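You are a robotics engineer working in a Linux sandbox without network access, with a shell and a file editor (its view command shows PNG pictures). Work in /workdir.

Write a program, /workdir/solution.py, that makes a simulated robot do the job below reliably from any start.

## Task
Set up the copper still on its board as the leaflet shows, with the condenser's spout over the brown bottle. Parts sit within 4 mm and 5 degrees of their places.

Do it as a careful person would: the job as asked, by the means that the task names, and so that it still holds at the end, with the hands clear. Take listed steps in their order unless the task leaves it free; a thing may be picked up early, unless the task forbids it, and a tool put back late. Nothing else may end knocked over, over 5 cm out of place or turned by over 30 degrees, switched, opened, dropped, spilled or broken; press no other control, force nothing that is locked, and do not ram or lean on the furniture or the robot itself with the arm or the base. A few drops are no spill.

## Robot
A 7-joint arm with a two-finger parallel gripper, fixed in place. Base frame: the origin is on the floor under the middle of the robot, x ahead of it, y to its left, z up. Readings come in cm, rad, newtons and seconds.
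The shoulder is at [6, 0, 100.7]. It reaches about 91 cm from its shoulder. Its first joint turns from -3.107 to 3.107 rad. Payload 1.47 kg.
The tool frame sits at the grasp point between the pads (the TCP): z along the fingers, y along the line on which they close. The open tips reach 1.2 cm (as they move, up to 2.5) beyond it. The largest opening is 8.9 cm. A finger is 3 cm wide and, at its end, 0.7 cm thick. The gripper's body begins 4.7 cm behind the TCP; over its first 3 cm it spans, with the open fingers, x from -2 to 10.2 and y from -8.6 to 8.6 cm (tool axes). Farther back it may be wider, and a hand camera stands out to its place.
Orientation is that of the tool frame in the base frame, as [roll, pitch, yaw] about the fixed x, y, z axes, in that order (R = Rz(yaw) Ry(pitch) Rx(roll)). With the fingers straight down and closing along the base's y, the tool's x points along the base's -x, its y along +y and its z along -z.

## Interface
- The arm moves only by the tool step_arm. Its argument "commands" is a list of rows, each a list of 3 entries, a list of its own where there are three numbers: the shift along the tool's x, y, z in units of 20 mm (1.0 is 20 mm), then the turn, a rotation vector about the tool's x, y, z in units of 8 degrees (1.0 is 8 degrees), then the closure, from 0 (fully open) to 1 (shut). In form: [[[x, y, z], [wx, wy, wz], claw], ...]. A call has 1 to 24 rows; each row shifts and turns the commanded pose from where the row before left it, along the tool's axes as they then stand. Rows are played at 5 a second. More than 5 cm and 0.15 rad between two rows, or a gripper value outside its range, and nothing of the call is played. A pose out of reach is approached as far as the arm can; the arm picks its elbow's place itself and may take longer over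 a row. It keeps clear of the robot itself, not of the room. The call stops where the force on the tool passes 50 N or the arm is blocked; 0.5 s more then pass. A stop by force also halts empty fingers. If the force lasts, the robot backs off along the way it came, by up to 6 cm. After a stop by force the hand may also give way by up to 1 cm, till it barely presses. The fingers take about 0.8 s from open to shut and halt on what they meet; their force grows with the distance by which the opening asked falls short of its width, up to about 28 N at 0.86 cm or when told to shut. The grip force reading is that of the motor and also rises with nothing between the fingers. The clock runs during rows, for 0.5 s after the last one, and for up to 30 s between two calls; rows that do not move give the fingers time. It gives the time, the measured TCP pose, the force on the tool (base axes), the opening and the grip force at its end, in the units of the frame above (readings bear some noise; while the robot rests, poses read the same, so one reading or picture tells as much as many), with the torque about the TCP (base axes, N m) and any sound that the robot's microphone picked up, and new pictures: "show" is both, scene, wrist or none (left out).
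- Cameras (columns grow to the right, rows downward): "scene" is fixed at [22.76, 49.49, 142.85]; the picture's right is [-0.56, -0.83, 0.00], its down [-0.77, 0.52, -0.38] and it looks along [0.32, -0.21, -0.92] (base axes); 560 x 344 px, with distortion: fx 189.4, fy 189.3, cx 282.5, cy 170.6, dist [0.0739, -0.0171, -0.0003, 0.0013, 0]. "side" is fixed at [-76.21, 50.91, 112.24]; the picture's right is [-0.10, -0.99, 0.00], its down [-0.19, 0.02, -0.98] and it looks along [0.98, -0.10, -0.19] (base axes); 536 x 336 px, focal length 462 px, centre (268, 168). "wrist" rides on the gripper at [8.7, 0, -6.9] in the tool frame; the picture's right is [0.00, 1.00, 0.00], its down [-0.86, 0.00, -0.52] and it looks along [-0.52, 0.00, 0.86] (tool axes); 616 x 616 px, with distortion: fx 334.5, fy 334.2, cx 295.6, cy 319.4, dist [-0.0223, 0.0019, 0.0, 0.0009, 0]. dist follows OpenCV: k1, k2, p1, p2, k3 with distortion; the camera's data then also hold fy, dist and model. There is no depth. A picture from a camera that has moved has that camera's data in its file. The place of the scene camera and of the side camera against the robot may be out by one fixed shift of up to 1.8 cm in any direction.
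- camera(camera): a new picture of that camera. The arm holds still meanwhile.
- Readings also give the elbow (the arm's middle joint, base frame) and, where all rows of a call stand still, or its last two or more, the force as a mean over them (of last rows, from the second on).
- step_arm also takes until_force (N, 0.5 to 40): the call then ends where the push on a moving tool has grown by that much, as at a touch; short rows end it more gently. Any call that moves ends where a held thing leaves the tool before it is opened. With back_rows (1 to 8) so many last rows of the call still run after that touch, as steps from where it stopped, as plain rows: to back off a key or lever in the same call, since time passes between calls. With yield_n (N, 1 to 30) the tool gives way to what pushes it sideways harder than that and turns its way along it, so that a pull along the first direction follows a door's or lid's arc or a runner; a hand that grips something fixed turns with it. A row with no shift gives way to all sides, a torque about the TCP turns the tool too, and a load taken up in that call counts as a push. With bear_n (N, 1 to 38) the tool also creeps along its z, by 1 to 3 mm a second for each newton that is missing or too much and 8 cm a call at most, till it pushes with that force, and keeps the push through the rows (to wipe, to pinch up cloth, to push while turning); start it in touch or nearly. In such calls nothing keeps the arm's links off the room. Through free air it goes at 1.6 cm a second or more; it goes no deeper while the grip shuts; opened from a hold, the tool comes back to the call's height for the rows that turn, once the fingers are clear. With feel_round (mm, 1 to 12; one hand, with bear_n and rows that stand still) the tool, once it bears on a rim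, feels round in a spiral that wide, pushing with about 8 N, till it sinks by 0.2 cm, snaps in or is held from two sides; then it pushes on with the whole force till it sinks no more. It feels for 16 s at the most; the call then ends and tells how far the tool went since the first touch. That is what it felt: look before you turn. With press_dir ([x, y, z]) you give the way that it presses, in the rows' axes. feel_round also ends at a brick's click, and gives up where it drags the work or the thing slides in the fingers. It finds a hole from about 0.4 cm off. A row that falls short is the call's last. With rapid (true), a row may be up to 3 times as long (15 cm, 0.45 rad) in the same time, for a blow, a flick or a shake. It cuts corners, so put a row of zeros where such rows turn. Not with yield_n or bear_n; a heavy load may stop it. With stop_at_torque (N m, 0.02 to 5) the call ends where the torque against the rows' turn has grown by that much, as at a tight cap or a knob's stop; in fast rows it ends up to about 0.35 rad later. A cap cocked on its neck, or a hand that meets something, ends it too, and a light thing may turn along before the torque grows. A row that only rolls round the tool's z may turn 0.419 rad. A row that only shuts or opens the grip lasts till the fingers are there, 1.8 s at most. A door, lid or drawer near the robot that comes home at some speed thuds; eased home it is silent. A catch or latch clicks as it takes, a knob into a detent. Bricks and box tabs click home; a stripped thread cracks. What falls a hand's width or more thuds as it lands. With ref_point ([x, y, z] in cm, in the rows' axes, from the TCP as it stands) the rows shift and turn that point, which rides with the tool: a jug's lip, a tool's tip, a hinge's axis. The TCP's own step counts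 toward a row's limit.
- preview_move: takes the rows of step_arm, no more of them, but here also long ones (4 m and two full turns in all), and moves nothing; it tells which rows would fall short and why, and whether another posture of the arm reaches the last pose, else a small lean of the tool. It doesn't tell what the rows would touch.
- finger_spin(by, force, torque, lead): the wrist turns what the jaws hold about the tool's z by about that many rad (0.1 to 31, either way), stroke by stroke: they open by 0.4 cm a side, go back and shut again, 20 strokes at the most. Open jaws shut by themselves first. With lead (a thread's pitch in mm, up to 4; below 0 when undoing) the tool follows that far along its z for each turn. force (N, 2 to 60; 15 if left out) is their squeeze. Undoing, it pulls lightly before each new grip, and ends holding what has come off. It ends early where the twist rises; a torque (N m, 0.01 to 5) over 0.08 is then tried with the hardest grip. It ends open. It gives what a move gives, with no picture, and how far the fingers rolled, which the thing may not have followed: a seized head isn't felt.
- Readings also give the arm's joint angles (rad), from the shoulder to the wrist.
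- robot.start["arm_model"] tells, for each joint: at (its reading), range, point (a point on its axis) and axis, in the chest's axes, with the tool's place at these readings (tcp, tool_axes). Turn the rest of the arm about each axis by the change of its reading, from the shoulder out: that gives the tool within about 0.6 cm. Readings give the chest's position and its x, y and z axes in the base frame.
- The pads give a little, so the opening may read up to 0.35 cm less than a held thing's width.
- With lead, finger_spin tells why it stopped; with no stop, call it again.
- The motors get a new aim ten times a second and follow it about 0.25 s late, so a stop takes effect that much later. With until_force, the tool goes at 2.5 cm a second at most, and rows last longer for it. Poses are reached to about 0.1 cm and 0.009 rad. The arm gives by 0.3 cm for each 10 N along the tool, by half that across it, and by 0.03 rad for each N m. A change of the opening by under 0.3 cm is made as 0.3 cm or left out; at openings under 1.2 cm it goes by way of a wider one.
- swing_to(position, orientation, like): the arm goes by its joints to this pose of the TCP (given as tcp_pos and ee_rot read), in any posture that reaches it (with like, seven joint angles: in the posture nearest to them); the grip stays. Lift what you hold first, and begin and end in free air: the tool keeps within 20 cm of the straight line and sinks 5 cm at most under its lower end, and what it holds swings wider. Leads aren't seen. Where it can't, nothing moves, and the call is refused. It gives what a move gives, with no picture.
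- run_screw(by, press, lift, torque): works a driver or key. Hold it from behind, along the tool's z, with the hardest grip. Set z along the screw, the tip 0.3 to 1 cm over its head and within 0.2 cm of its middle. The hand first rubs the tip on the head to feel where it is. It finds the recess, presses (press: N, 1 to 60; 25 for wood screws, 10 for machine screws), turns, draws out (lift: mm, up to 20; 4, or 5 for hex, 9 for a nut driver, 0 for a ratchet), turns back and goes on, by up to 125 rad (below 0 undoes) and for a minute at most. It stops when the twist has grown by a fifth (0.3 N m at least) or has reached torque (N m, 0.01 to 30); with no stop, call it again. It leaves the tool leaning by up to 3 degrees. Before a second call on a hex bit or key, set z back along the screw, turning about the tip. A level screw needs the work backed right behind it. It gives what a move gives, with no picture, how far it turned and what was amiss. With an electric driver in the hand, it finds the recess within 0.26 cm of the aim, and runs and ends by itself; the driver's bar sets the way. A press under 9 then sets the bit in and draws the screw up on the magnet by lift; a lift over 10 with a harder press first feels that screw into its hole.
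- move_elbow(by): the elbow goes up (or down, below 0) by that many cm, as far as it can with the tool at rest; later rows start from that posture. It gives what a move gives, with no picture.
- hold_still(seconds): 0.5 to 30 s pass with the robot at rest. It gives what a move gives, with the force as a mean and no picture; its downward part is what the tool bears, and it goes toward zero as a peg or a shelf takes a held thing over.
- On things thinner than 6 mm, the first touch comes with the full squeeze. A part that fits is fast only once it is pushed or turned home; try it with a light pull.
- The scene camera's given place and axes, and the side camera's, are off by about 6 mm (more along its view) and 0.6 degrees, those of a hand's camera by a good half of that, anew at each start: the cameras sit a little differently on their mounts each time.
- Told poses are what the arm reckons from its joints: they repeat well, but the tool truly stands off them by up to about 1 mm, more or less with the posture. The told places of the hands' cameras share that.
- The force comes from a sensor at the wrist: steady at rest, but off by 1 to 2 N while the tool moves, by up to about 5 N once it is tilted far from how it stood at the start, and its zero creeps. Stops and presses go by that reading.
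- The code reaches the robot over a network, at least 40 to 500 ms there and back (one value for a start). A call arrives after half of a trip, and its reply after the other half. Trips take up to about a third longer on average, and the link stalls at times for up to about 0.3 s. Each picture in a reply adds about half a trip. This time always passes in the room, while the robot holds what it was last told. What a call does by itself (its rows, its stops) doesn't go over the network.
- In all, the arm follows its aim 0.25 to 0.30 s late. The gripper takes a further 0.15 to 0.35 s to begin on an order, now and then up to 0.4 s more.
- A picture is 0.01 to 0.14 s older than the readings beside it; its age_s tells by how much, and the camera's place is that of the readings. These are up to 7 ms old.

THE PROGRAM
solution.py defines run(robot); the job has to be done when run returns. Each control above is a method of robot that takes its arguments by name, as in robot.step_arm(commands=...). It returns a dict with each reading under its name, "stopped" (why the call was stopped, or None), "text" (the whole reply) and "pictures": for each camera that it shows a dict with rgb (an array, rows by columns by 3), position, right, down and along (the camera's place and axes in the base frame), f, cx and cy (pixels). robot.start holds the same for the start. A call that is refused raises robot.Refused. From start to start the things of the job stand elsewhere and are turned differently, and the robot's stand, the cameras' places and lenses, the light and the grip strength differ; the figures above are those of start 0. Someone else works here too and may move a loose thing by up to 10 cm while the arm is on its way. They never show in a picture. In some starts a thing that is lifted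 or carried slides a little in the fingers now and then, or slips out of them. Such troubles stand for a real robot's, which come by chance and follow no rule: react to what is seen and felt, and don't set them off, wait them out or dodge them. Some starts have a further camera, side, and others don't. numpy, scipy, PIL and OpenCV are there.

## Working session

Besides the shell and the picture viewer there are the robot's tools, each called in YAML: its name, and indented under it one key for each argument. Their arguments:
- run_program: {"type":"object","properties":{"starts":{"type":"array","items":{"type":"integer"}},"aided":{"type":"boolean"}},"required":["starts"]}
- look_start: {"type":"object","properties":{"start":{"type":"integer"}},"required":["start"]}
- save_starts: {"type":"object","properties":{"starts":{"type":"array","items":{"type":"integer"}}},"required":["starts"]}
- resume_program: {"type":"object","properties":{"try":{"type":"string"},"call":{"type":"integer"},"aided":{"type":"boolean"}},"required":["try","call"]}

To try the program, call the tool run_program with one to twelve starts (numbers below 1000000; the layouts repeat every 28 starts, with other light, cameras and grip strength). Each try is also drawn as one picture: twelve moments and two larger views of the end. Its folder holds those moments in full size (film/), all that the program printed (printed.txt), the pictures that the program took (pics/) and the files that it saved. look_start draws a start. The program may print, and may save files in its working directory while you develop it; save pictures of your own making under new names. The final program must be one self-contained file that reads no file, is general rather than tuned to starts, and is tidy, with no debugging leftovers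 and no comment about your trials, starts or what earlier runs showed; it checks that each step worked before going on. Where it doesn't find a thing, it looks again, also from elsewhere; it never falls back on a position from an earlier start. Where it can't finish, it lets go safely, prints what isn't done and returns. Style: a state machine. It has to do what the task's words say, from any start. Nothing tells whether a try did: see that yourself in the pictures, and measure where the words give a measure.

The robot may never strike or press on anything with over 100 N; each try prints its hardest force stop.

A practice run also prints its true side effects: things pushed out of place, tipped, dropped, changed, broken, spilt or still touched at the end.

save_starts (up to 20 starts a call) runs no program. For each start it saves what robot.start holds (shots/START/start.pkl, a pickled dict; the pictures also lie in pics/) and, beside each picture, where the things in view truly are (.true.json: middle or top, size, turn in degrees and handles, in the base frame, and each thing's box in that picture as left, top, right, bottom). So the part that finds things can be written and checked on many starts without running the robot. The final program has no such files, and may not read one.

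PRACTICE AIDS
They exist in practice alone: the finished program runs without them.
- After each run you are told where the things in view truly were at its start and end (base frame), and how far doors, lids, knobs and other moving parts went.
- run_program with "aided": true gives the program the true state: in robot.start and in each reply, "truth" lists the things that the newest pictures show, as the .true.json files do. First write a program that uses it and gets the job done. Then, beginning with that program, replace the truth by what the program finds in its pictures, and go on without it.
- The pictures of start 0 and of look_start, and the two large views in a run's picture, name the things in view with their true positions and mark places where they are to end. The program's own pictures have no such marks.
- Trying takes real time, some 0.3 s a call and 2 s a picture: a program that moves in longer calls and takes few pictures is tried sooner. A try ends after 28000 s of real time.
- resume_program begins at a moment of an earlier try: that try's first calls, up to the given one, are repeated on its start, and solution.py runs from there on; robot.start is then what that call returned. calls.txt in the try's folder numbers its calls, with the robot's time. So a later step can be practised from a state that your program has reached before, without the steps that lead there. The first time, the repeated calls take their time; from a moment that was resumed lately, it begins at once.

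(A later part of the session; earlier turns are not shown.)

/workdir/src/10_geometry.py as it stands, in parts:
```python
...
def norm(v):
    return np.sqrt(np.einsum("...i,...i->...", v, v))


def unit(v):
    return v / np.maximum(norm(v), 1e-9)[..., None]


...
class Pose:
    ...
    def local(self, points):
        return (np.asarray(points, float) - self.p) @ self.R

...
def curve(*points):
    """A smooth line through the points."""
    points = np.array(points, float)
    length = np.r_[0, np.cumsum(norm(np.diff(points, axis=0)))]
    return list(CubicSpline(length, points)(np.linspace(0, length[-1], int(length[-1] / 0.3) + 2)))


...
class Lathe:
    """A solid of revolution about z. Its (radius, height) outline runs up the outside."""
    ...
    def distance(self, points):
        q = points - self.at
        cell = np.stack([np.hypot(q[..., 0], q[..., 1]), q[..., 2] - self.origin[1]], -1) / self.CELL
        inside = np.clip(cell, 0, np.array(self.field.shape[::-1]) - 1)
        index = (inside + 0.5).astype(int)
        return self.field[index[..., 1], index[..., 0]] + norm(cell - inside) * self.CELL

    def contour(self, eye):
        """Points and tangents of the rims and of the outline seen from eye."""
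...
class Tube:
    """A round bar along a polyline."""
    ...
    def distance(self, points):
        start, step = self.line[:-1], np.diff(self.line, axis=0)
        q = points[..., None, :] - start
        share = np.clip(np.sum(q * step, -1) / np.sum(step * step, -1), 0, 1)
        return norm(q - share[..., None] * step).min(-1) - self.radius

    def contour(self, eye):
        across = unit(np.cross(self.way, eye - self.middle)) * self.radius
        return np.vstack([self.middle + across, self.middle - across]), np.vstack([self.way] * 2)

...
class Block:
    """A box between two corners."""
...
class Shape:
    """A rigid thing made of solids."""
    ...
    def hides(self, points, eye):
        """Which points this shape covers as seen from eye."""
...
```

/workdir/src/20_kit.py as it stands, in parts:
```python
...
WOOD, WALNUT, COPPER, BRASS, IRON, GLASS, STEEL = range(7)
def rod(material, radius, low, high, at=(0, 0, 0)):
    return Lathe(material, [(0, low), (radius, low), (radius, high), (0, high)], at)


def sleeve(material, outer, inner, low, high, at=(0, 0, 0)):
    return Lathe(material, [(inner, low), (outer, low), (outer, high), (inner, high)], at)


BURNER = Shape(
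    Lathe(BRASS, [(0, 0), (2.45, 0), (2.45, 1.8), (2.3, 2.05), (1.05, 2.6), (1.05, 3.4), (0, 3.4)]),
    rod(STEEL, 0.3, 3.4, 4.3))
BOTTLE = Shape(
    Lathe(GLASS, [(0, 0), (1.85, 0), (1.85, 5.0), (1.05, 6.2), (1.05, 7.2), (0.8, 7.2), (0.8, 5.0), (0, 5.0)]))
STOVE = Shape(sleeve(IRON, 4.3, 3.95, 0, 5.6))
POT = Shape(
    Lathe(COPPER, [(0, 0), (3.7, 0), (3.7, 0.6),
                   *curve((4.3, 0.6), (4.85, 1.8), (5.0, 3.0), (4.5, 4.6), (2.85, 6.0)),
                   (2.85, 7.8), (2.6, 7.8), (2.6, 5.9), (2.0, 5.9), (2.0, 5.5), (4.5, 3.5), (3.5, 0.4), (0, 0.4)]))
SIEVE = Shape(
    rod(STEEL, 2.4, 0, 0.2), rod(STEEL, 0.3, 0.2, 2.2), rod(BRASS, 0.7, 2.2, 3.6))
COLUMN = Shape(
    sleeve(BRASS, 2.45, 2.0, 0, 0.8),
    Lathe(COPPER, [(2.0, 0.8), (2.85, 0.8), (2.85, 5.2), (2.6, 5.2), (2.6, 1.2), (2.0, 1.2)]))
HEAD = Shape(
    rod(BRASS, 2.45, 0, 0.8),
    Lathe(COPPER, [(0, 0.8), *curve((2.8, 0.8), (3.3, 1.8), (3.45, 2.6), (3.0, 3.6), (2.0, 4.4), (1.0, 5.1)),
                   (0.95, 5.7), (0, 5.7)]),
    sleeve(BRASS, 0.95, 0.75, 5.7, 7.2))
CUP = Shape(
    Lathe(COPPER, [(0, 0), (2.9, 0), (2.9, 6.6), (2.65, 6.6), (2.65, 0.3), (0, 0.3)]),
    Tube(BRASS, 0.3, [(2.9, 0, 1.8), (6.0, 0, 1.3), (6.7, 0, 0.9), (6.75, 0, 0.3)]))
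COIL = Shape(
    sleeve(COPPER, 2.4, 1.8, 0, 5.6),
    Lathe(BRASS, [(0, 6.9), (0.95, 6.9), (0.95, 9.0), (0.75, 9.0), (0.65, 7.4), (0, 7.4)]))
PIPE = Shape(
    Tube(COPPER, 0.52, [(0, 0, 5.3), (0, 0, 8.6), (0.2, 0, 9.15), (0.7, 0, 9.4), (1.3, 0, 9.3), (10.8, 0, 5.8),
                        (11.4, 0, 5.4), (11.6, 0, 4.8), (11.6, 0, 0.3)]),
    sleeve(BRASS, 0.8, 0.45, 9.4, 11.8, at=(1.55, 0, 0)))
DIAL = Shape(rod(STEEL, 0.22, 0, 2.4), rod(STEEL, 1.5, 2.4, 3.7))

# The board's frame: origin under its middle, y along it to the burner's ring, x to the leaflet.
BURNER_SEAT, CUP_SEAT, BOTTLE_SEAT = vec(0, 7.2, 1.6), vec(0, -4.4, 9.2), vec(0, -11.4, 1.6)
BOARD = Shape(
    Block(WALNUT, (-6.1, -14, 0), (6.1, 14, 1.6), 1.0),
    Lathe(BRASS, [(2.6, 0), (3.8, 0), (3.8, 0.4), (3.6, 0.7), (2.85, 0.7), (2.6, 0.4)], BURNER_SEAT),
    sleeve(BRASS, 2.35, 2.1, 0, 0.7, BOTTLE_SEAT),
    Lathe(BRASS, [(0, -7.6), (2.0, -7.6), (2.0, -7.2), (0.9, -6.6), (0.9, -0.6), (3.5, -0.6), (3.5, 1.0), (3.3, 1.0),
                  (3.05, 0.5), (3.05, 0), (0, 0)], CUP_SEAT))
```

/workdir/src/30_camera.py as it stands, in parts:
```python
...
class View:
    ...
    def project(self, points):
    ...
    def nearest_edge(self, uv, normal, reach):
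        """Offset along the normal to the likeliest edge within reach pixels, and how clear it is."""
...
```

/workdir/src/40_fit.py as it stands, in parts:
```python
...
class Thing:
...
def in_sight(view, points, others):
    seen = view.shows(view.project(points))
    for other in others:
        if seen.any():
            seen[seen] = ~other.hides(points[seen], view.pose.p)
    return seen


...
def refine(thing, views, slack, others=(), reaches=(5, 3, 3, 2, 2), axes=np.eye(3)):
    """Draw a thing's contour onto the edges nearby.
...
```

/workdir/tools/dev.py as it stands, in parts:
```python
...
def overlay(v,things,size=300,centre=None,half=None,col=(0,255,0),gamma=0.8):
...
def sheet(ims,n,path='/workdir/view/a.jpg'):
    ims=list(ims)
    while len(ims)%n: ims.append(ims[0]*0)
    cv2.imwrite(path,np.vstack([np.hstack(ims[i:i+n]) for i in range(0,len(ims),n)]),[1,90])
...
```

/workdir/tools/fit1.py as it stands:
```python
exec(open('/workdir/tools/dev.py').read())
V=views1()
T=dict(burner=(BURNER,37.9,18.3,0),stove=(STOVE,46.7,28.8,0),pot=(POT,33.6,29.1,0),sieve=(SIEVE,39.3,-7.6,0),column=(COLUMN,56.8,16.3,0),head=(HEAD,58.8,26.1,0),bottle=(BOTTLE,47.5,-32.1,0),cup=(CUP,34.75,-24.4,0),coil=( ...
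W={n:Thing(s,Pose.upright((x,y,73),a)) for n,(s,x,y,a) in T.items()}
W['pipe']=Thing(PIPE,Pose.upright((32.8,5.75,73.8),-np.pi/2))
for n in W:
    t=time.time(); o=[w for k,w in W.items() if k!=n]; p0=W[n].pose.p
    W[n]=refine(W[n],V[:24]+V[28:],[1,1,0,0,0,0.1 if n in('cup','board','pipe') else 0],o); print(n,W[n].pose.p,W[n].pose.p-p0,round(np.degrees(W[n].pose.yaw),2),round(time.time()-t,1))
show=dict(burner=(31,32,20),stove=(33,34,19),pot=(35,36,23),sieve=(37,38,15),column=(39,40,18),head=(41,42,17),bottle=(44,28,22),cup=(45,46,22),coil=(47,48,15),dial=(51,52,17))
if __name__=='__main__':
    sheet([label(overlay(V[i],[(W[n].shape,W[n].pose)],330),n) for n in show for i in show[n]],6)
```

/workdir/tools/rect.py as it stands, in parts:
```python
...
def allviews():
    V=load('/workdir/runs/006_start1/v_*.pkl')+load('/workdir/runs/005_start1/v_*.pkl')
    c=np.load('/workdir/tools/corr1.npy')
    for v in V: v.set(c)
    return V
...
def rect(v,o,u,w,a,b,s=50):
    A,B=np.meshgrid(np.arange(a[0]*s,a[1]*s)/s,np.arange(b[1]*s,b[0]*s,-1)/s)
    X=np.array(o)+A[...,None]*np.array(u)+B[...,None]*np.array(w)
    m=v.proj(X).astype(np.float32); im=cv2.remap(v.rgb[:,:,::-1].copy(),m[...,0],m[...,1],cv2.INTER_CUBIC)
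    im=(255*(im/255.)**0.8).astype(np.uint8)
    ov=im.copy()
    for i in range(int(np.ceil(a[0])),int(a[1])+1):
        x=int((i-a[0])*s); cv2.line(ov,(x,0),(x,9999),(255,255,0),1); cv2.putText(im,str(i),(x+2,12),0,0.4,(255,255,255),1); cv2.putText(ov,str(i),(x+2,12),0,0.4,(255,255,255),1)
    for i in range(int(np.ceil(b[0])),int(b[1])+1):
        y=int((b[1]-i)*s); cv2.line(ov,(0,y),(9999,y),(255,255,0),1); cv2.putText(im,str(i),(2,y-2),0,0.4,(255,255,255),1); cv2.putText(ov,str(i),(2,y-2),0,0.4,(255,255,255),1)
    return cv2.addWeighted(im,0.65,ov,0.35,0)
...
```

View /workdir/view/a.jpg

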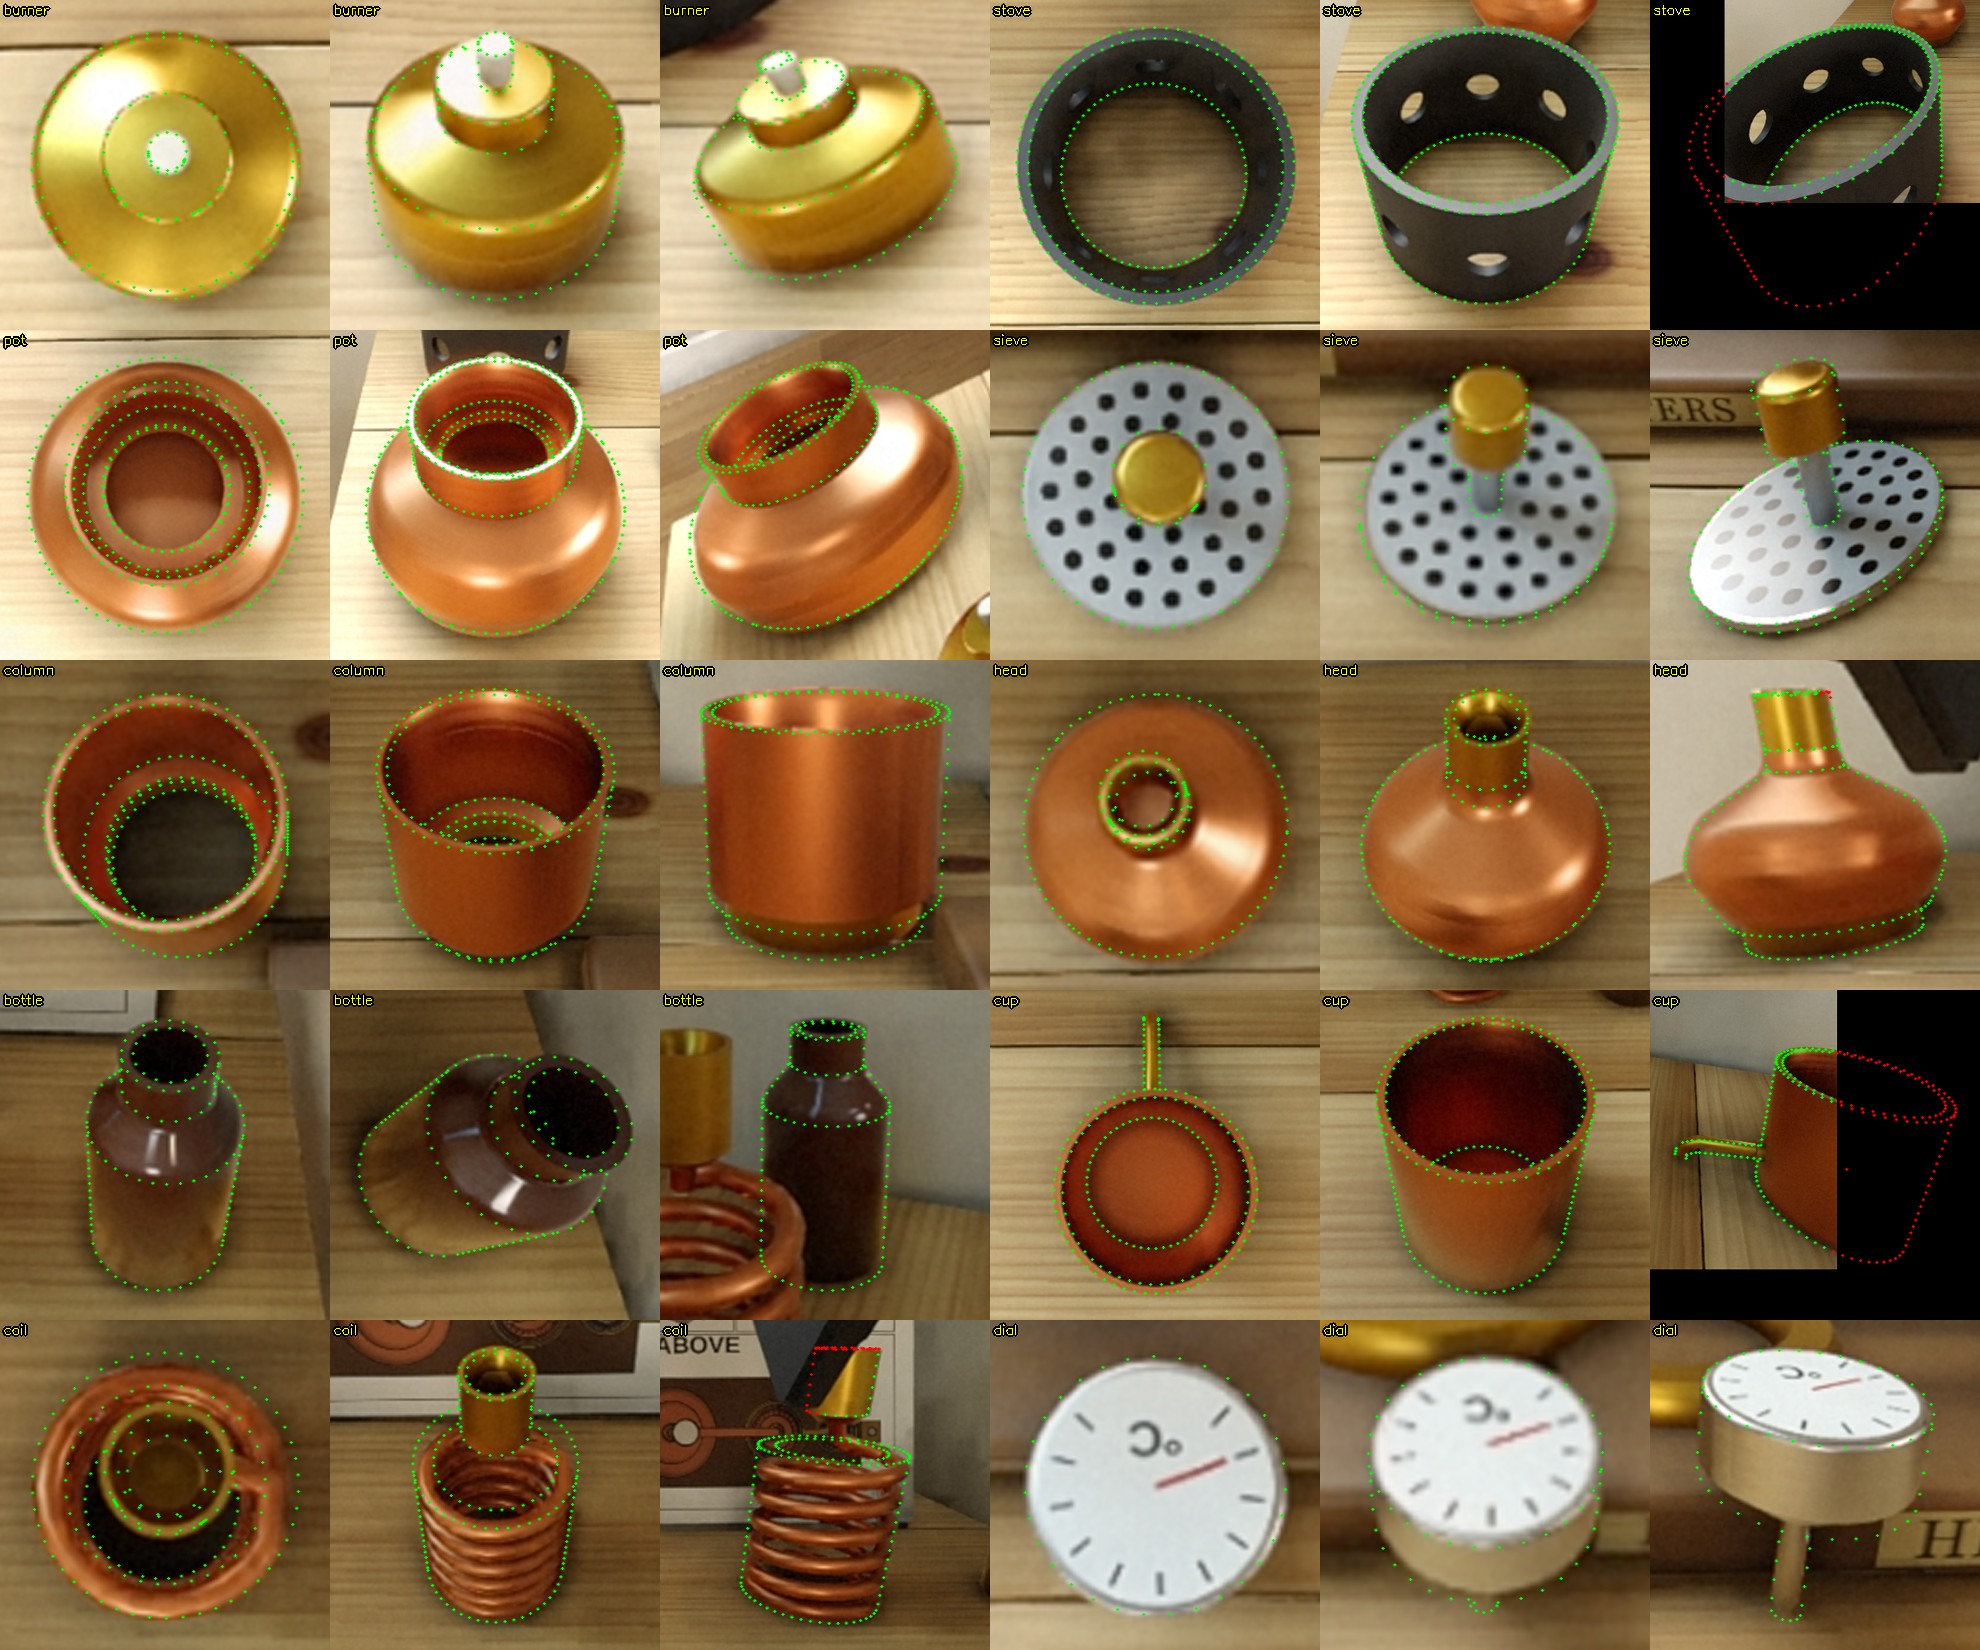

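```bash
cd /workdir; cat > tools/dims.py <<'E'
def dims(shape,obs,reach=3,minw=25):
    """obs: (view,pose,others). Suggest (dr,dz) per rim, and dr per stretch of limb."""
    G={}
    for v,pose,others in obs:
        th=Thing(shape,pose); eye=pose.local(v.pose.p); d=norm(th.centre-v.pose.p)
        if d>34: continue
        th=refine(th,[v],[.1,.1,.03,0,0,0],others,reaches=(3,2)); pose=th.pose; eye=pose.local(v.pose.p)
        for si,s in enumerate(shape.solids):
            if not isinstance(s,Lathe): continue
            P,Tn=s.contour(eye); ok=~shape.hides(P,eye)&(shape.distance(P,0.)>-.04); ok[ok]=in_sight(v,pose(P[ok]),others); P,Tn=P[ok],Tn[ok]
            if len(P)<3: continue
            uv=v.project(pose(P)); n=unit(v.project(pose(P+.02*Tn))-uv)[:,::-1]*[1,-1]
            off,cl=v.nearest_edge(uv,n,reach); q=P-s.at; r=np.hypot(q[:,0],q[:,1]); out=np.c_[q[:,:2]/r[:,None],0*r]
            Jr=np.sum((v.project(pose(P+.01*out))-uv)*n,1)/.01; Jz=np.sum((v.project(pose(P+.01*UP))-uv)*n,1)/.01
            for i in range(len(P)):
                k=np.argmin(norm(s.ring-[r[i],q[i,2]])); rim=abs(Tn[i]@out[i])+abs(Tn[i,2])<1e-6 and s.corner[k]
                key=(si,'rim',*s.ring[k].round(2)) if rim else (si,'limb',0,round(q[i,2]/.6)*.6)
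                G.setdefault(key,[]).append((Jr[i],Jz[i],off[i],cl[i],r[i],q[i,2]))
    for k in sorted(G):
        a=np.array(G[k]); w=a[:,3]**2
        if w.sum()<minw: continue
        x=np.zeros(2); J=a[:,:2]
        for _ in range(8):
            t=w/(1+(a[:,2]-J@x)**2/.7**2); x=np.linalg.solve(J.T@(J*t[:,None])+np.eye(2)*100,J.T@(t*a[:,2]))
        print(f"  s{k[0]} {k[1]} ({a[:,4].mean():.2f},{a[:,5].mean():.2f})->({a[:,4].mean()+x[0]:.2f},{a[:,5].mean()+x[1]:.2f}) q{t.mean():.2f}",end=';')
    print()
E
cat > /tmp/a.py <<'E'
__name__='x'
exec(open('/workdir/tools/fit1.py').read().replace("; print(n,W","; (n,W"))
exec(open('/workdir/tools/dims.py').read())
for n in W:
    print(n,end=''); o=[w for k,w in W.items() if k!=n]
    dims(W[n].shape,[(v,W[n].pose,o) for v in V[:24]+V[28:]],minw=12)
sheet([overlay(V[i],[(W[n].shape,W[n].pose)],620,half=h,centre=None) for n,i,h in (('board',12,190),('board',16,290),('board',15,300),('pipe',20,130),('pipe',49,170),('pipe',50,150))],3)
E
python3 /tmp/a.py
```

```text
burner  s0 limb (2.45,0.15)->(2.40,0.15) q0.39;  s0 limb (2.45,0.60)->(2.40,0.60) q0.42;  s0 limb (2.45,1.20)->(2.42,1.20) q0.51;  s0 limb (2.45,1.80)->(2.43,1.91) q0.50;  s0 limb (1.05,3.00)->(1.07,3.00) q0.36;  s0 rim (1.05,2.60)->(1.08,2.62) q0.43;  s0 rim (1.05,3.40)->(1.05,3.37) q0.42;  s0 rim (2.30,2.05)->(2.33,2.13) q0.35;  s0 rim (2.45,0.00)->(2.40,-0.05) q0.33;  s1 limb (0.30,3.70)->(0.33,3.70) q0.59;  s1 limb (0.30,4.15)->(0.33,4.15) q0.57;  s1 rim (0.30,3.40)->(0.29,3.44) q0.55;  s1 rim (0.30,4.30)->(0.33,4.20) q0.55;
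stove  s0 limb (4.30,0.17)->(4.30,0.17) q0.68;  s0 limb (4.30,0.70)->(4.30,0.70) q0.68;  s0 limb (4.30,1.23)->(4.30,1.22) q0.70;  s0 limb (4.30,1.75)->(4.30,1.75) q0.69;  s0 limb (4.30,2.45)->(4.30,2.45) q0.71;  s0 limb (4.30,2.98)->(4.30,2.97) q0.73;  s0 limb (4.30,3.50)->(4.30,3.50) q0.72;  s0 limb (4.30,4.20)->(4.30,4.20) q0.67;  s0 limb (4.30,4.90)->(4.31,4.90) q0.56;  s0 limb (4.30,5.42)->(4.31,5.42) q0.53;  s0 rim (3.95,0.00)->(3.97,0.12) q0.44;  s0 rim (3.95,5.60)->(3.94,5.61) q0.72;  s0 rim (4.30,0.00)->(4.29,-0.01) q0.67;  s0 rim (4.30,5.60)->(4.31,5.60) q0.62;
pot  s0 limb (4.84,1.80)->(4.85,1.71) q0.22;  s0 limb (4.97,2.38)->(4.88,2.42) q0.45;  s0 limb (5.00,2.96)->(4.91,2.97) q0.49;  s0 limb (4.91,3.57)->(4.83,3.52) q0.29;  s0 limb (4.73,4.14)->(4.60,4.18) q0.47;  s0 limb (4.39,4.76)->(4.35,4.71) q0.52;  s0 rim (2.00,5.50)->(1.90,5.58) q0.38;  s0 rim (2.00,5.90)->(1.96,5.98) q0.19;  s0 rim (2.60,5.90)->(2.58,5.96) q0.17;  s0 rim (2.60,7.80)->(2.62,7.80) q0.49;  s0 rim (2.85,6.00)->(2.81,5.82) q0.41;  s0 rim (2.85,7.80)->(2.82,7.81) q0.34;  s0 rim (3.50,0.40)->(3.52,0.41) q0.11;
sieve  s0 limb (2.40,0.10)->(2.40,0.10) q0.54;  s0 rim (2.40,0.00)->(2.39,0.14) q0.49;  s0 rim (2.40,0.20)->(2.40,0.20) q0.52;  s1 limb (0.30,0.52)->(0.29,0.52) q0.52;  s1 limb (0.30,1.19)->(0.28,1.19) q0.38;  s1 rim (0.30,0.20)->(0.27,0.21) q0.46;  s2 limb (0.70,2.38)->(0.67,2.38) q0.44;  s2 limb (0.70,2.90)->(0.69,2.90) q0.44;  s2 limb (0.70,3.42)->(0.70,3.42) q0.34;  s2 rim (0.70,2.20)->(0.66,2.28) q0.40;  s2 rim (0.70,3.60)->(0.67,3.54) q0.35;
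column  s0 rim (2.00,0.00)->(2.06,-0.02) q0.51;  s0 rim (2.00,0.80)->(2.01,0.97) q0.47;  s0 rim (2.45,0.00)->(2.36,-0.00) q0.37;  s1 limb (2.85,1.14)->(2.79,1.14) q0.30;  s1 limb (2.85,1.82)->(2.79,1.82) q0.37;  s1 limb (2.85,2.49)->(2.79,2.49) q0.38;  s1 limb (2.85,3.00)->(2.80,3.00) q0.45;  s1 limb (2.85,3.51)->(2.81,3.51) q0.43;  s1 limb (2.85,4.18)->(2.81,4.18) q0.39;  s1 limb (2.85,4.86)->(2.83,4.86) q0.43;  s1 rim (2.00,0.80)->(1.99,1.00) q0.49;  s1 rim (2.00,1.20)->(1.97,1.07) q0.48;  s1 rim (2.60,1.20)->(2.52,1.25) q0.47;  s1 rim (2.60,5.20)->(2.64,5.22) q0.52;  s1 rim (2.85,0.80)->(2.80,0.89) q0.29;  s1 rim (2.85,5.20)->(2.83,5.20) q0.46;
head  s0 rim (2.45,0.00)->(2.40,0.01) q0.30;  s1 limb (3.01,1.19)->(2.99,1.20) q0.42;  s1 limb (3.29,1.80)->(3.30,1.81) q0.46;  s1 limb (3.44,2.35)->(3.45,2.36) q0.43;  s1 limb (3.37,2.91)->(3.35,2.96) q0.36;  s1 limb (2.99,3.60)->(3.02,3.66) q0.44;  s1 limb (2.37,4.15)->(2.40,4.16) q0.40;  s1 limb (1.50,4.73)->(1.51,4.74) q0.42;  s1 limb (0.97,5.40)->(1.00,5.40) q0.49;  s1 rim (0.95,5.70)->(0.97,5.63) q0.26;  s1 rim (1.00,5.10)->(1.05,5.16) q0.21;  s1 rim (2.80,0.80)->(2.86,1.03) q0.38;  s2 limb (0.95,5.99)->(0.97,5.99) q0.58;  s2 limb (0.95,6.59)->(0.96,6.59) q0.59;  s2 rim (0.75,7.20)->(0.84,7.24) q0.38;  s2 rim (0.95,5.70)->(0.95,5.62) q0.25;  s2 rim (0.95,7.20)->(0.91,7.23) q0.37;
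bottle  s0 limb (1.85,0.17)->(1.85,0.17) q0.44;  s0 limb (1.85,0.67)->(1.85,0.67) q0.49;  s0 limb (1.85,1.33)->(1.86,1.33) q0.53;  s0 limb (1.85,1.83)->(1.86,1.83) q0.50;  s0 limb (1.85,2.33)->(1.87,2.33) q0.50;  s0 limb (1.85,3.00)->(1.87,3.00) q0.47;  s0 limb (1.85,3.67)->(1.87,3.67) q0.40;  s0 limb (1.85,4.17)->(1.84,4.17) q0.29;  s0 limb (1.85,4.67)->(1.80,4.67) q0.40;  s0 limb (1.62,5.34)->(1.59,5.32) q0.32;  s0 limb (1.05,6.53)->(1.04,6.53) q0.43;  s0 limb (1.05,7.03)->(1.08,7.03) q0.44;  s0 rim (0.80,7.20)->(0.83,7.20) q0.53;  s0 rim (1.05,6.20)->(1.05,6.14) q0.23;  s0 rim (1.05,7.20)->(1.09,7.18) q0.42;  s0 rim (1.85,0.00)->(1.83,0.08) q0.36;  s0 rim (1.85,5.00)->(1.82,4.97) q0.29;
cup  s0 limb (2.90,3.47)->(2.89,3.47) q0.31;  s0 limb (2.90,4.17)->(2.89,4.17) q0.41;  s0 limb (2.90,4.86)->(2.88,4.86) q0.38;  s0 limb (2.90,5.90)->(2.88,5.90) q0.43;  s0 rim (2.65,0.30)->(2.62,0.46) q0.29;  s0 rim (2.65,6.60)->(2.68,6.60) q0.72;  s0 rim (2.90,0.00)->(2.87,-0.03) q0.29;  s0 rim (2.90,6.60)->(2.90,6.60) q0.47;
coil  s0 limb (2.40,0.17)->(2.40,0.17) q0.35;  s0 limb (2.40,0.70)->(2.41,0.70) q0.36;  s0 limb (2.40,1.23)->(2.41,1.23) q0.32;  s0 limb (2.40,1.75)->(2.40,1.75) q0.29;  s0 limb (2.40,2.45)->(2.41,2.45) q0.29;  s0 limb (2.40,2.97)->(2.39,2.97) q0.34;  s0 limb (2.40,3.50)->(2.41,3.50) q0.31;  s0 limb (2.40,4.20)->(2.40,4.20) q0.32;  s0 limb (2.40,4.90)->(2.38,4.90) q0.30;  s0 limb (2.40,5.43)->(2.36,5.43) q0.26;  s0 rim (1.80,0.00)->(1.89,0.18) q0.32;  s0 rim (1.80,5.60)->(1.81,5.60) q0.19;  s0 rim (2.40,0.00)->(2.33,-0.04) q0.23;  s0 rim (2.40,5.60)->(2.38,5.55) q0.20;  s1 limb (0.95,7.25)->(0.95,7.25) q0.39;  s1 limb (0.95,7.78)->(0.96,7.77) q0.48;  s1 limb (0.95,8.30)->(0.96,8.30) q0.47;  s1 limb (0.95,8.82)->(0.97,8.82) q0.52;  s1 rim (0.65,7.40)->(0.62,7.32)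 q0.22;  s1 rim (0.75,9.00)->(0.83,9.05) q0.39;  s1 rim (0.95,6.90)->(0.94,6.89) q0.35;  s1 rim (0.95,9.00)->(0.97,9.03) q0.35;
dial  s0 limb (0.22,0.68)->(0.20,0.68) q0.47;  s0 rim (0.22,0.00)->(0.13,0.02) q0.18;  s1 limb (1.50,2.56)->(1.48,2.56) q0.32;  s1 limb (1.50,3.05)->(1.46,3.05) q0.30;  s1 limb (1.50,3.54)->(1.48,3.54) q0.50;  s1 rim (1.50,2.40)->(1.45,2.50) q0.31;  s1 rim (1.50,3.70)->(1.48,3.68) q0.51;
board  s1 limb (3.80,0.10)->(3.81,0.10) q0.31;  s1 limb (3.74,0.44)->(3.74,0.51) q0.39;  s1 rim (2.60,0.00)->(2.54,-0.06) q0.31;  s1 rim (2.60,0.40)->(2.61,0.37) q0.27;  s1 rim (2.85,0.70)->(2.78,0.71) q0.42;  s1 rim (3.60,0.70)->(3.63,0.74) q0.46;  s1 rim (3.80,0.00)->(3.83,-0.01) q0.25;  s1 rim (3.80,0.40)->(3.80,0.36) q0.33;  s2 limb (2.35,0.18)->(2.35,0.18) q0.26;  s2 limb (2.35,0.52)->(2.36,0.52) q0.32;  s2 rim (2.10,0.00)->(2.13,0.14) q0.24;  s2 rim (2.10,0.70)->(2.17,0.74) q0.26;  s2 rim (2.35,0.00)->(2.32,-0.08) q0.19;  s2 rim (2.35,0.70)->(2.33,0.72) q0.31;  s3 limb (1.97,-7.36)->(1.97,-7.40) q0.55;  s3 limb (0.95,-6.49)->(0.93,-6.49) q0.53;  s3 limb (0.90,-5.94)->(0.89,-5.94) q0.61;  s3 limb (0.90,-5.43)->(0.89,-5.43) q0.55;  s3 limb (0.90,-4.94)->(0.88,-4.94) q0.50;  s3 limb (0.90,-4.28)->(0.88,-4.28) q0.44;  s3 limb (0.90,-3.62)->(0.88,-3.62) q0.49;  s3 limb (0.90,-2.93)->(0.88,-2.93) q0.65;  s3 limb (3.42,-0.45)->(3.42,-0.45) q0.32;  s3 limb (3.50,0.04)->(3.50,0.04) q0.45;  s3 limb (3.15,0.54)->(3.15,0.51) q0.39;  s3 rim (0.90,-6.60)->(0.86,-6.45) q0.56;  s3 rim (2.00,-7.60)->(1.94,-7.68) q0.41;  s3 rim (2.00,-7.20)->(2.01,-7.22) q0.62;  s3 rim (3.05,0.00)->(3.05,0.09) q0.17;  s3 rim (3.30,1.00)->(3.31,1.03) q0.18;  s3 rim (3.50,-0.60)->(3.42,-0.62) q0.12;  s3 rim (3.50,1.00)->(3.49,1.06) q0.18;
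pipe  s1 limb (0.80,9.57)->(0.77,9.57) q0.46;  s1 limb (0.80,10.09)->(0.77,10.09) q0.46;  s1 limb (0.80,10.77)->(0.77,10.77) q0.49;  s1 limb (0.80,11.46)->(0.78,11.46) q0.46;  s1 rim (0.45,11.80)->(0.48,11.77) q0.57;  s1 rim (0.80,9.40)->(0.75,9.46) q0.30;  s1 rim (0.80,11.80)->(0.78,11.77) q0.49;
```

View /workdir/view/a.jpg

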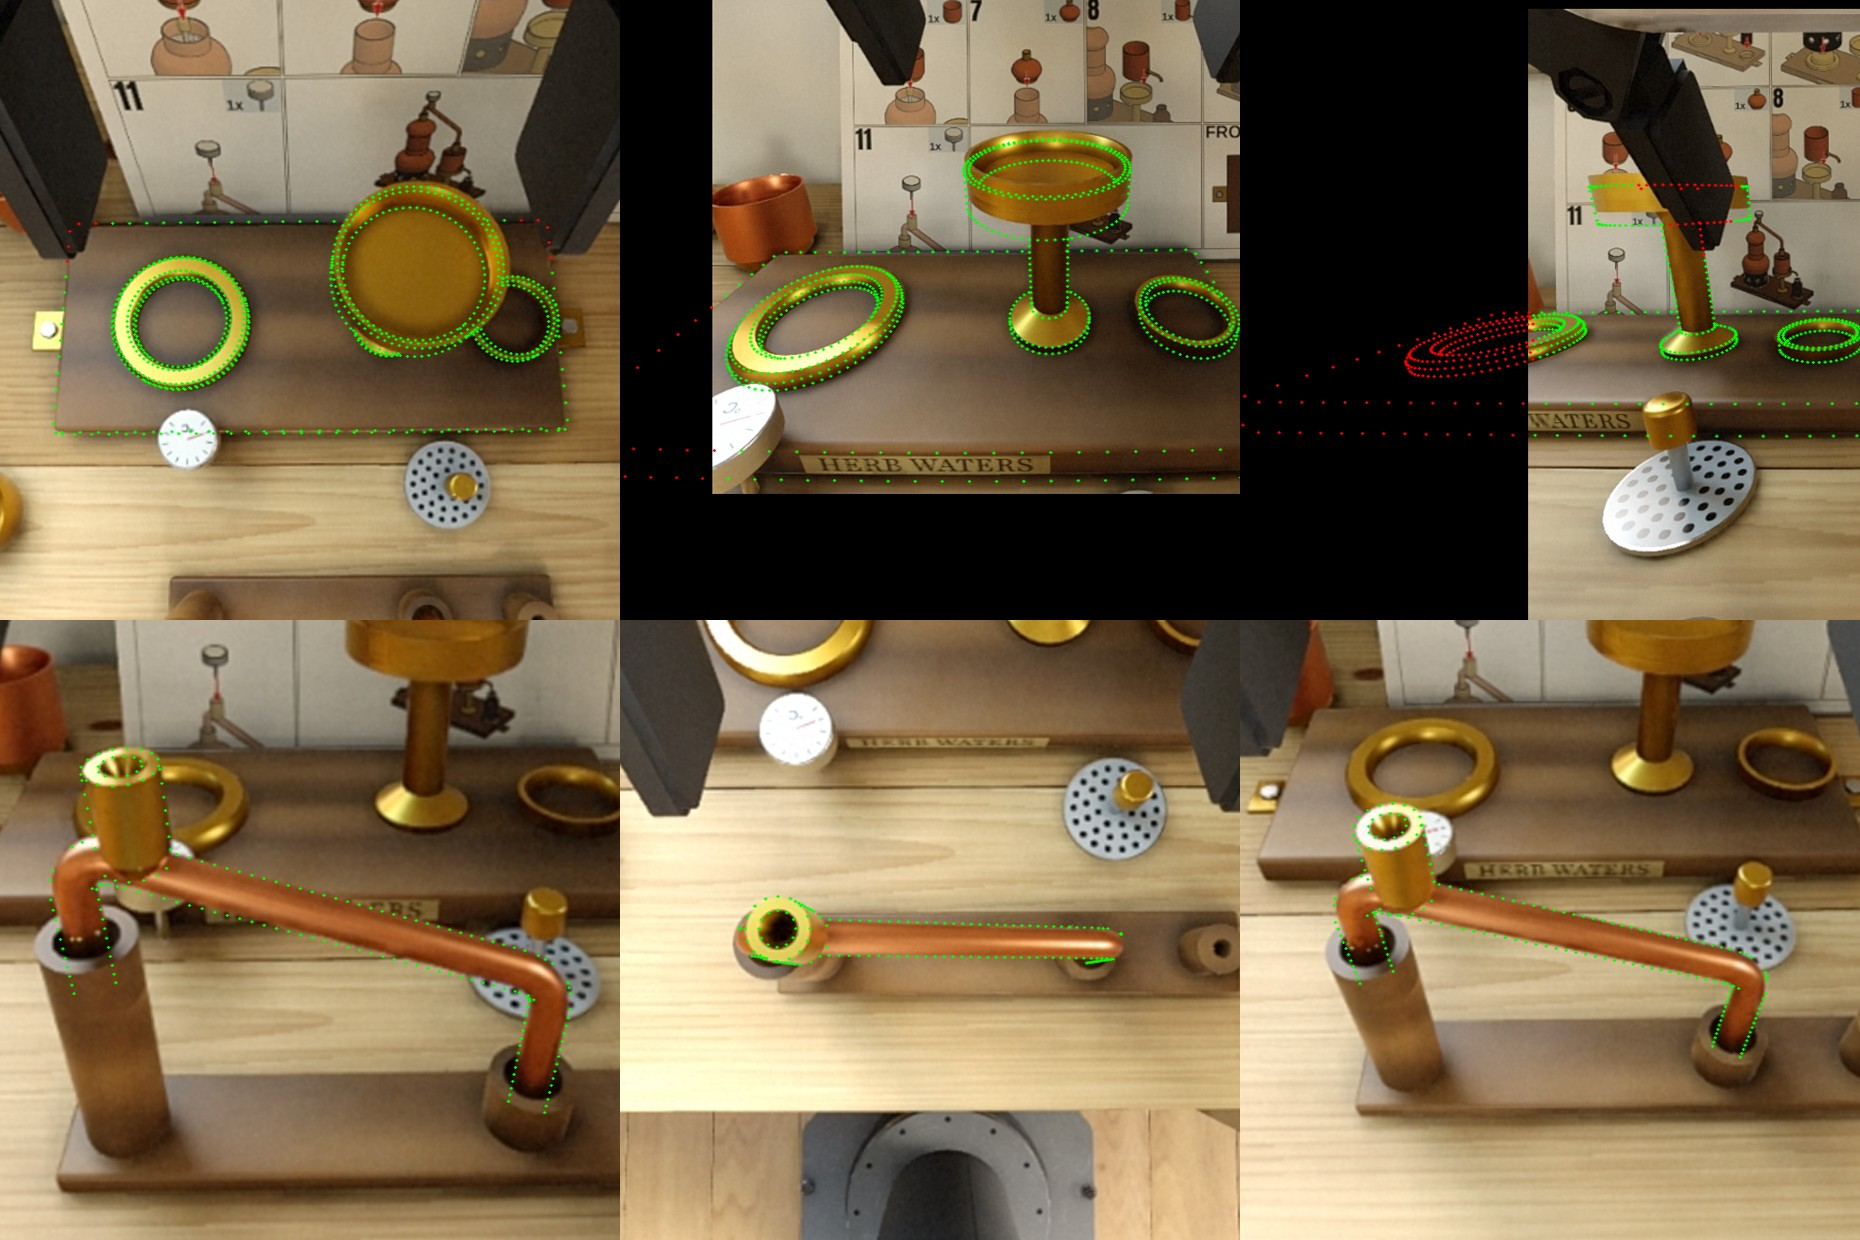

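```bash
cd /workdir; python3 - <<'E'
import re
s=open('/workdir/src/20_kit.py').read()
a=s.index('BURNER = Shape(')
s=s[:a]+'''BURNER = Shape(
    Lathe(BRASS, [(0, 0), (2.42, 0), (2.42, 1.9), (2.32, 2.12), (1.06, 2.6), (1.06, 3.38), (0, 3.38)]),
    rod(STEEL, 0.32, 3.38, 4.22))
BOTTLE = Shape(
    Lathe(GLASS, [(0, 0), (1.85, 0), (1.85, 4.95), (1.07, 6.15), (1.07, 7.2), (0.83, 7.2), (0.83, 3), (0, 3)]))
STOVE = Shape(sleeve(IRON, 4.3, 3.95, 0, 5.6))
POT = Shape(
    Lathe(COPPER, [(0, 0), (3.7, 0), (3.7, 0.6),
                   *curve((4.3, 0.6), (4.8, 1.8), (4.93, 2.8), (4.45, 4.5), (2.83, 5.85)),
                   (2.83, 7.8), (2.62, 7.8), (2.55, 6.0), (1.92, 6.0), (1.92, 5.6), (4.4, 3.5), (0, 0.4)]))
SIEVE = Shape(rod(STEEL, 2.4, 0, 0.2), rod(STEEL, 0.28, 0.2, 2.25), rod(BRASS, 0.68, 2.25, 3.58))
COLUMN = Shape(
    sleeve(BRASS, 2.39, 2.03, 0, 1.0),
    Lathe(COPPER, [(2.03, 1.0), (2.8, 1.0), (2.82, 5.2), (2.64, 5.2), (2.52, 4.7), (2.52, 1.2), (2.03, 1.2)]))
HEAD = Shape(
    rod(BRASS, 2.4, 0, 1.0),
    Lathe(COPPER, [(0, 1), *curve((2.86, 1), (3.3, 1.8), (3.45, 2.55), (3.02, 3.65), (2.02, 4.42), (1.04, 5.13)),
                   (0.97, 5.62), (0, 5.62)]),
    Lathe(BRASS, [(0, 5.62), (0.96, 5.62), (0.96, 7.22), (0.83, 7.22), (0.64, 6.8), (0.64, 5.7), (0, 5.7)]))
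CUP = Shape(
    Lathe(COPPER, [(0, 0), (2.89, 0), (2.89, 6.6), (2.68, 6.6), (2.63, 0.4), (0, 0.4)]),
    Tube(BRASS, 0.3, [(2.9, 0, 1.8), (6.0, 0, 1.3), (6.7, 0, 0.9), (6.75, 0, 0.3)]))
COIL = Shape(
    sleeve(COPPER, 2.4, 1.82, 0, 5.5),
    Lathe(BRASS, [(0, 6.9), (0.96, 6.9), (0.96, 9.02), (0.83, 9.02), (0.64, 8.6), (0.64, 7.4), (0, 7.4)]))
PIPE = Shape(
    Tube(COPPER, 0.52, [(0, 0, 5.3), (0, 0, 8.6), (0.2, 0, 9.15), (0.7, 0, 9.4), (1.3, 0, 9.3), (10.8, 0, 5.8),
                        (11.4, 0, 5.4), (11.6, 0, 4.8), (11.6, 0, 0.5)]),
    Lathe(BRASS, [(0, 9.45), (0.78, 9.45), (0.78, 11.78), (0.48, 11.78), (0.3, 11.4), (0.3, 9.6), (0, 9.6)],
          at=(1.55, 0, 0)))
DIAL = Shape(rod(STEEL, 0.2, 0, 2.5), rod(STEEL, 1.48, 2.5, 3.68))

# The board's frame: origin under its middle, y along it to the burner's ring, x to the leaflet.
BURNER_SEAT, CUP_SEAT, BOTTLE_SEAT = vec(0, 7.4, 1.6), vec(0, -4.2, 9.6), vec(0, -11.2, 1.6)
BOARD = Shape(
    Block(WALNUT, (-6.0, -14, 0), (6.0, 14, 1.6), 1.0),
    Lathe(BRASS, [(2.58, 0), (3.81, 0), (3.81, 0.38), (3.62, 0.72), (2.8, 0.72), (2.58, 0.38)], BURNER_SEAT),
    Lathe(BRASS, [(2.0, 0), (2.34, 0), (2.34, 0.72), (2.17, 0.72), (2.0, 0.35)], BOTTLE_SEAT),
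    Lathe(BRASS, [(0, -8), (2.0, -8), (2.0, -7.62), (0.88, -6.85), (0.88, -0.5), (3.5, -0.5), (3.5, 1.1),
                  (3.3, 1.1), (3.05, 0.5), (3.05, 0), (0, 0)], CUP_SEAT))
'''
open('/workdir/src/20_kit.py','w').write(s)
E
sed -i 's/BOARD,48.25,0.1/BOARD,48.3,-0.3/' tools/fit1.py
cat > /tmp/a.py <<'E'
__name__='x'
exec(open('/workdir/tools/fit1.py').read().replace("; print(n,W","; (n,W"))
exec(open('/workdir/tools/dims.py').read())
B=W['board']; print(B.pose.p,np.degrees(B.pose.yaw))
for s in BOARD.solids:
    t=refine(Thing(Shape(s),B.pose),[V[i] for i in (0,1,2,3,4,7,11,12,16,28,29,30,38,50,51,52)],[1,1,1,0,0,0],[w for w in W.values()]); print(t.pose.p-B.pose.p)
dims(Shape(BOARD.solids[3]),[(v,B.pose,[]) for v in V[:24]+V[28:]],minw=12)
del __name__
import rect
VV=rect.allviews()
a=rect.rect(VV[0],[0,0,73],[0,-1,0],[1,0,0],(-45,5),(18,78),13)
b=rect.rect(VV[1],[0,0,73],[0,-1,0],[1,0,0],(-5,50),(18,78),13)
cv2.imwrite('/workdir/view/a.jpg',np.hstack([a,b]))
E
sed -i 's/for i in range(int(np.ceil(a\[0\])),int(a\[1\])+1):/for i in range(int(np.ceil(a[0])),int(a[1])+1):\n        if s<25 and i%5: continue/; s/for i in range(int(np.ceil(b\[0\])),int(b\[1\])+1):/for i in range(int(np.ceil(b[0])),int(b[1])+1):\n        if s<25 and i%5: continue/' tools/rect.py
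PYTHONPATH=tools python3 /tmp/a.py
```

```text
Traceback (most recent call last):
  File "/tmp/a.py", line 2, in <module>
    exec(open('/workdir/tools/fit1.py').read().replace("; print(n,W","; (n,W"))
    ~~~~^^^^^^^^^^^^^^^^^^^^^^^^^^^^^^^^^^^^^^^^^^^^^^^^^^^^^^^^^^^^^^^^^^^^^^^
  File "<string>", line 1, in <module>
  File "<string>", line 4, in <module>
  File "/workdir/src/10_geometry.py", line 4, in <module>
    import cv2
ModuleNotFoundError: No module named 'cv2'
```

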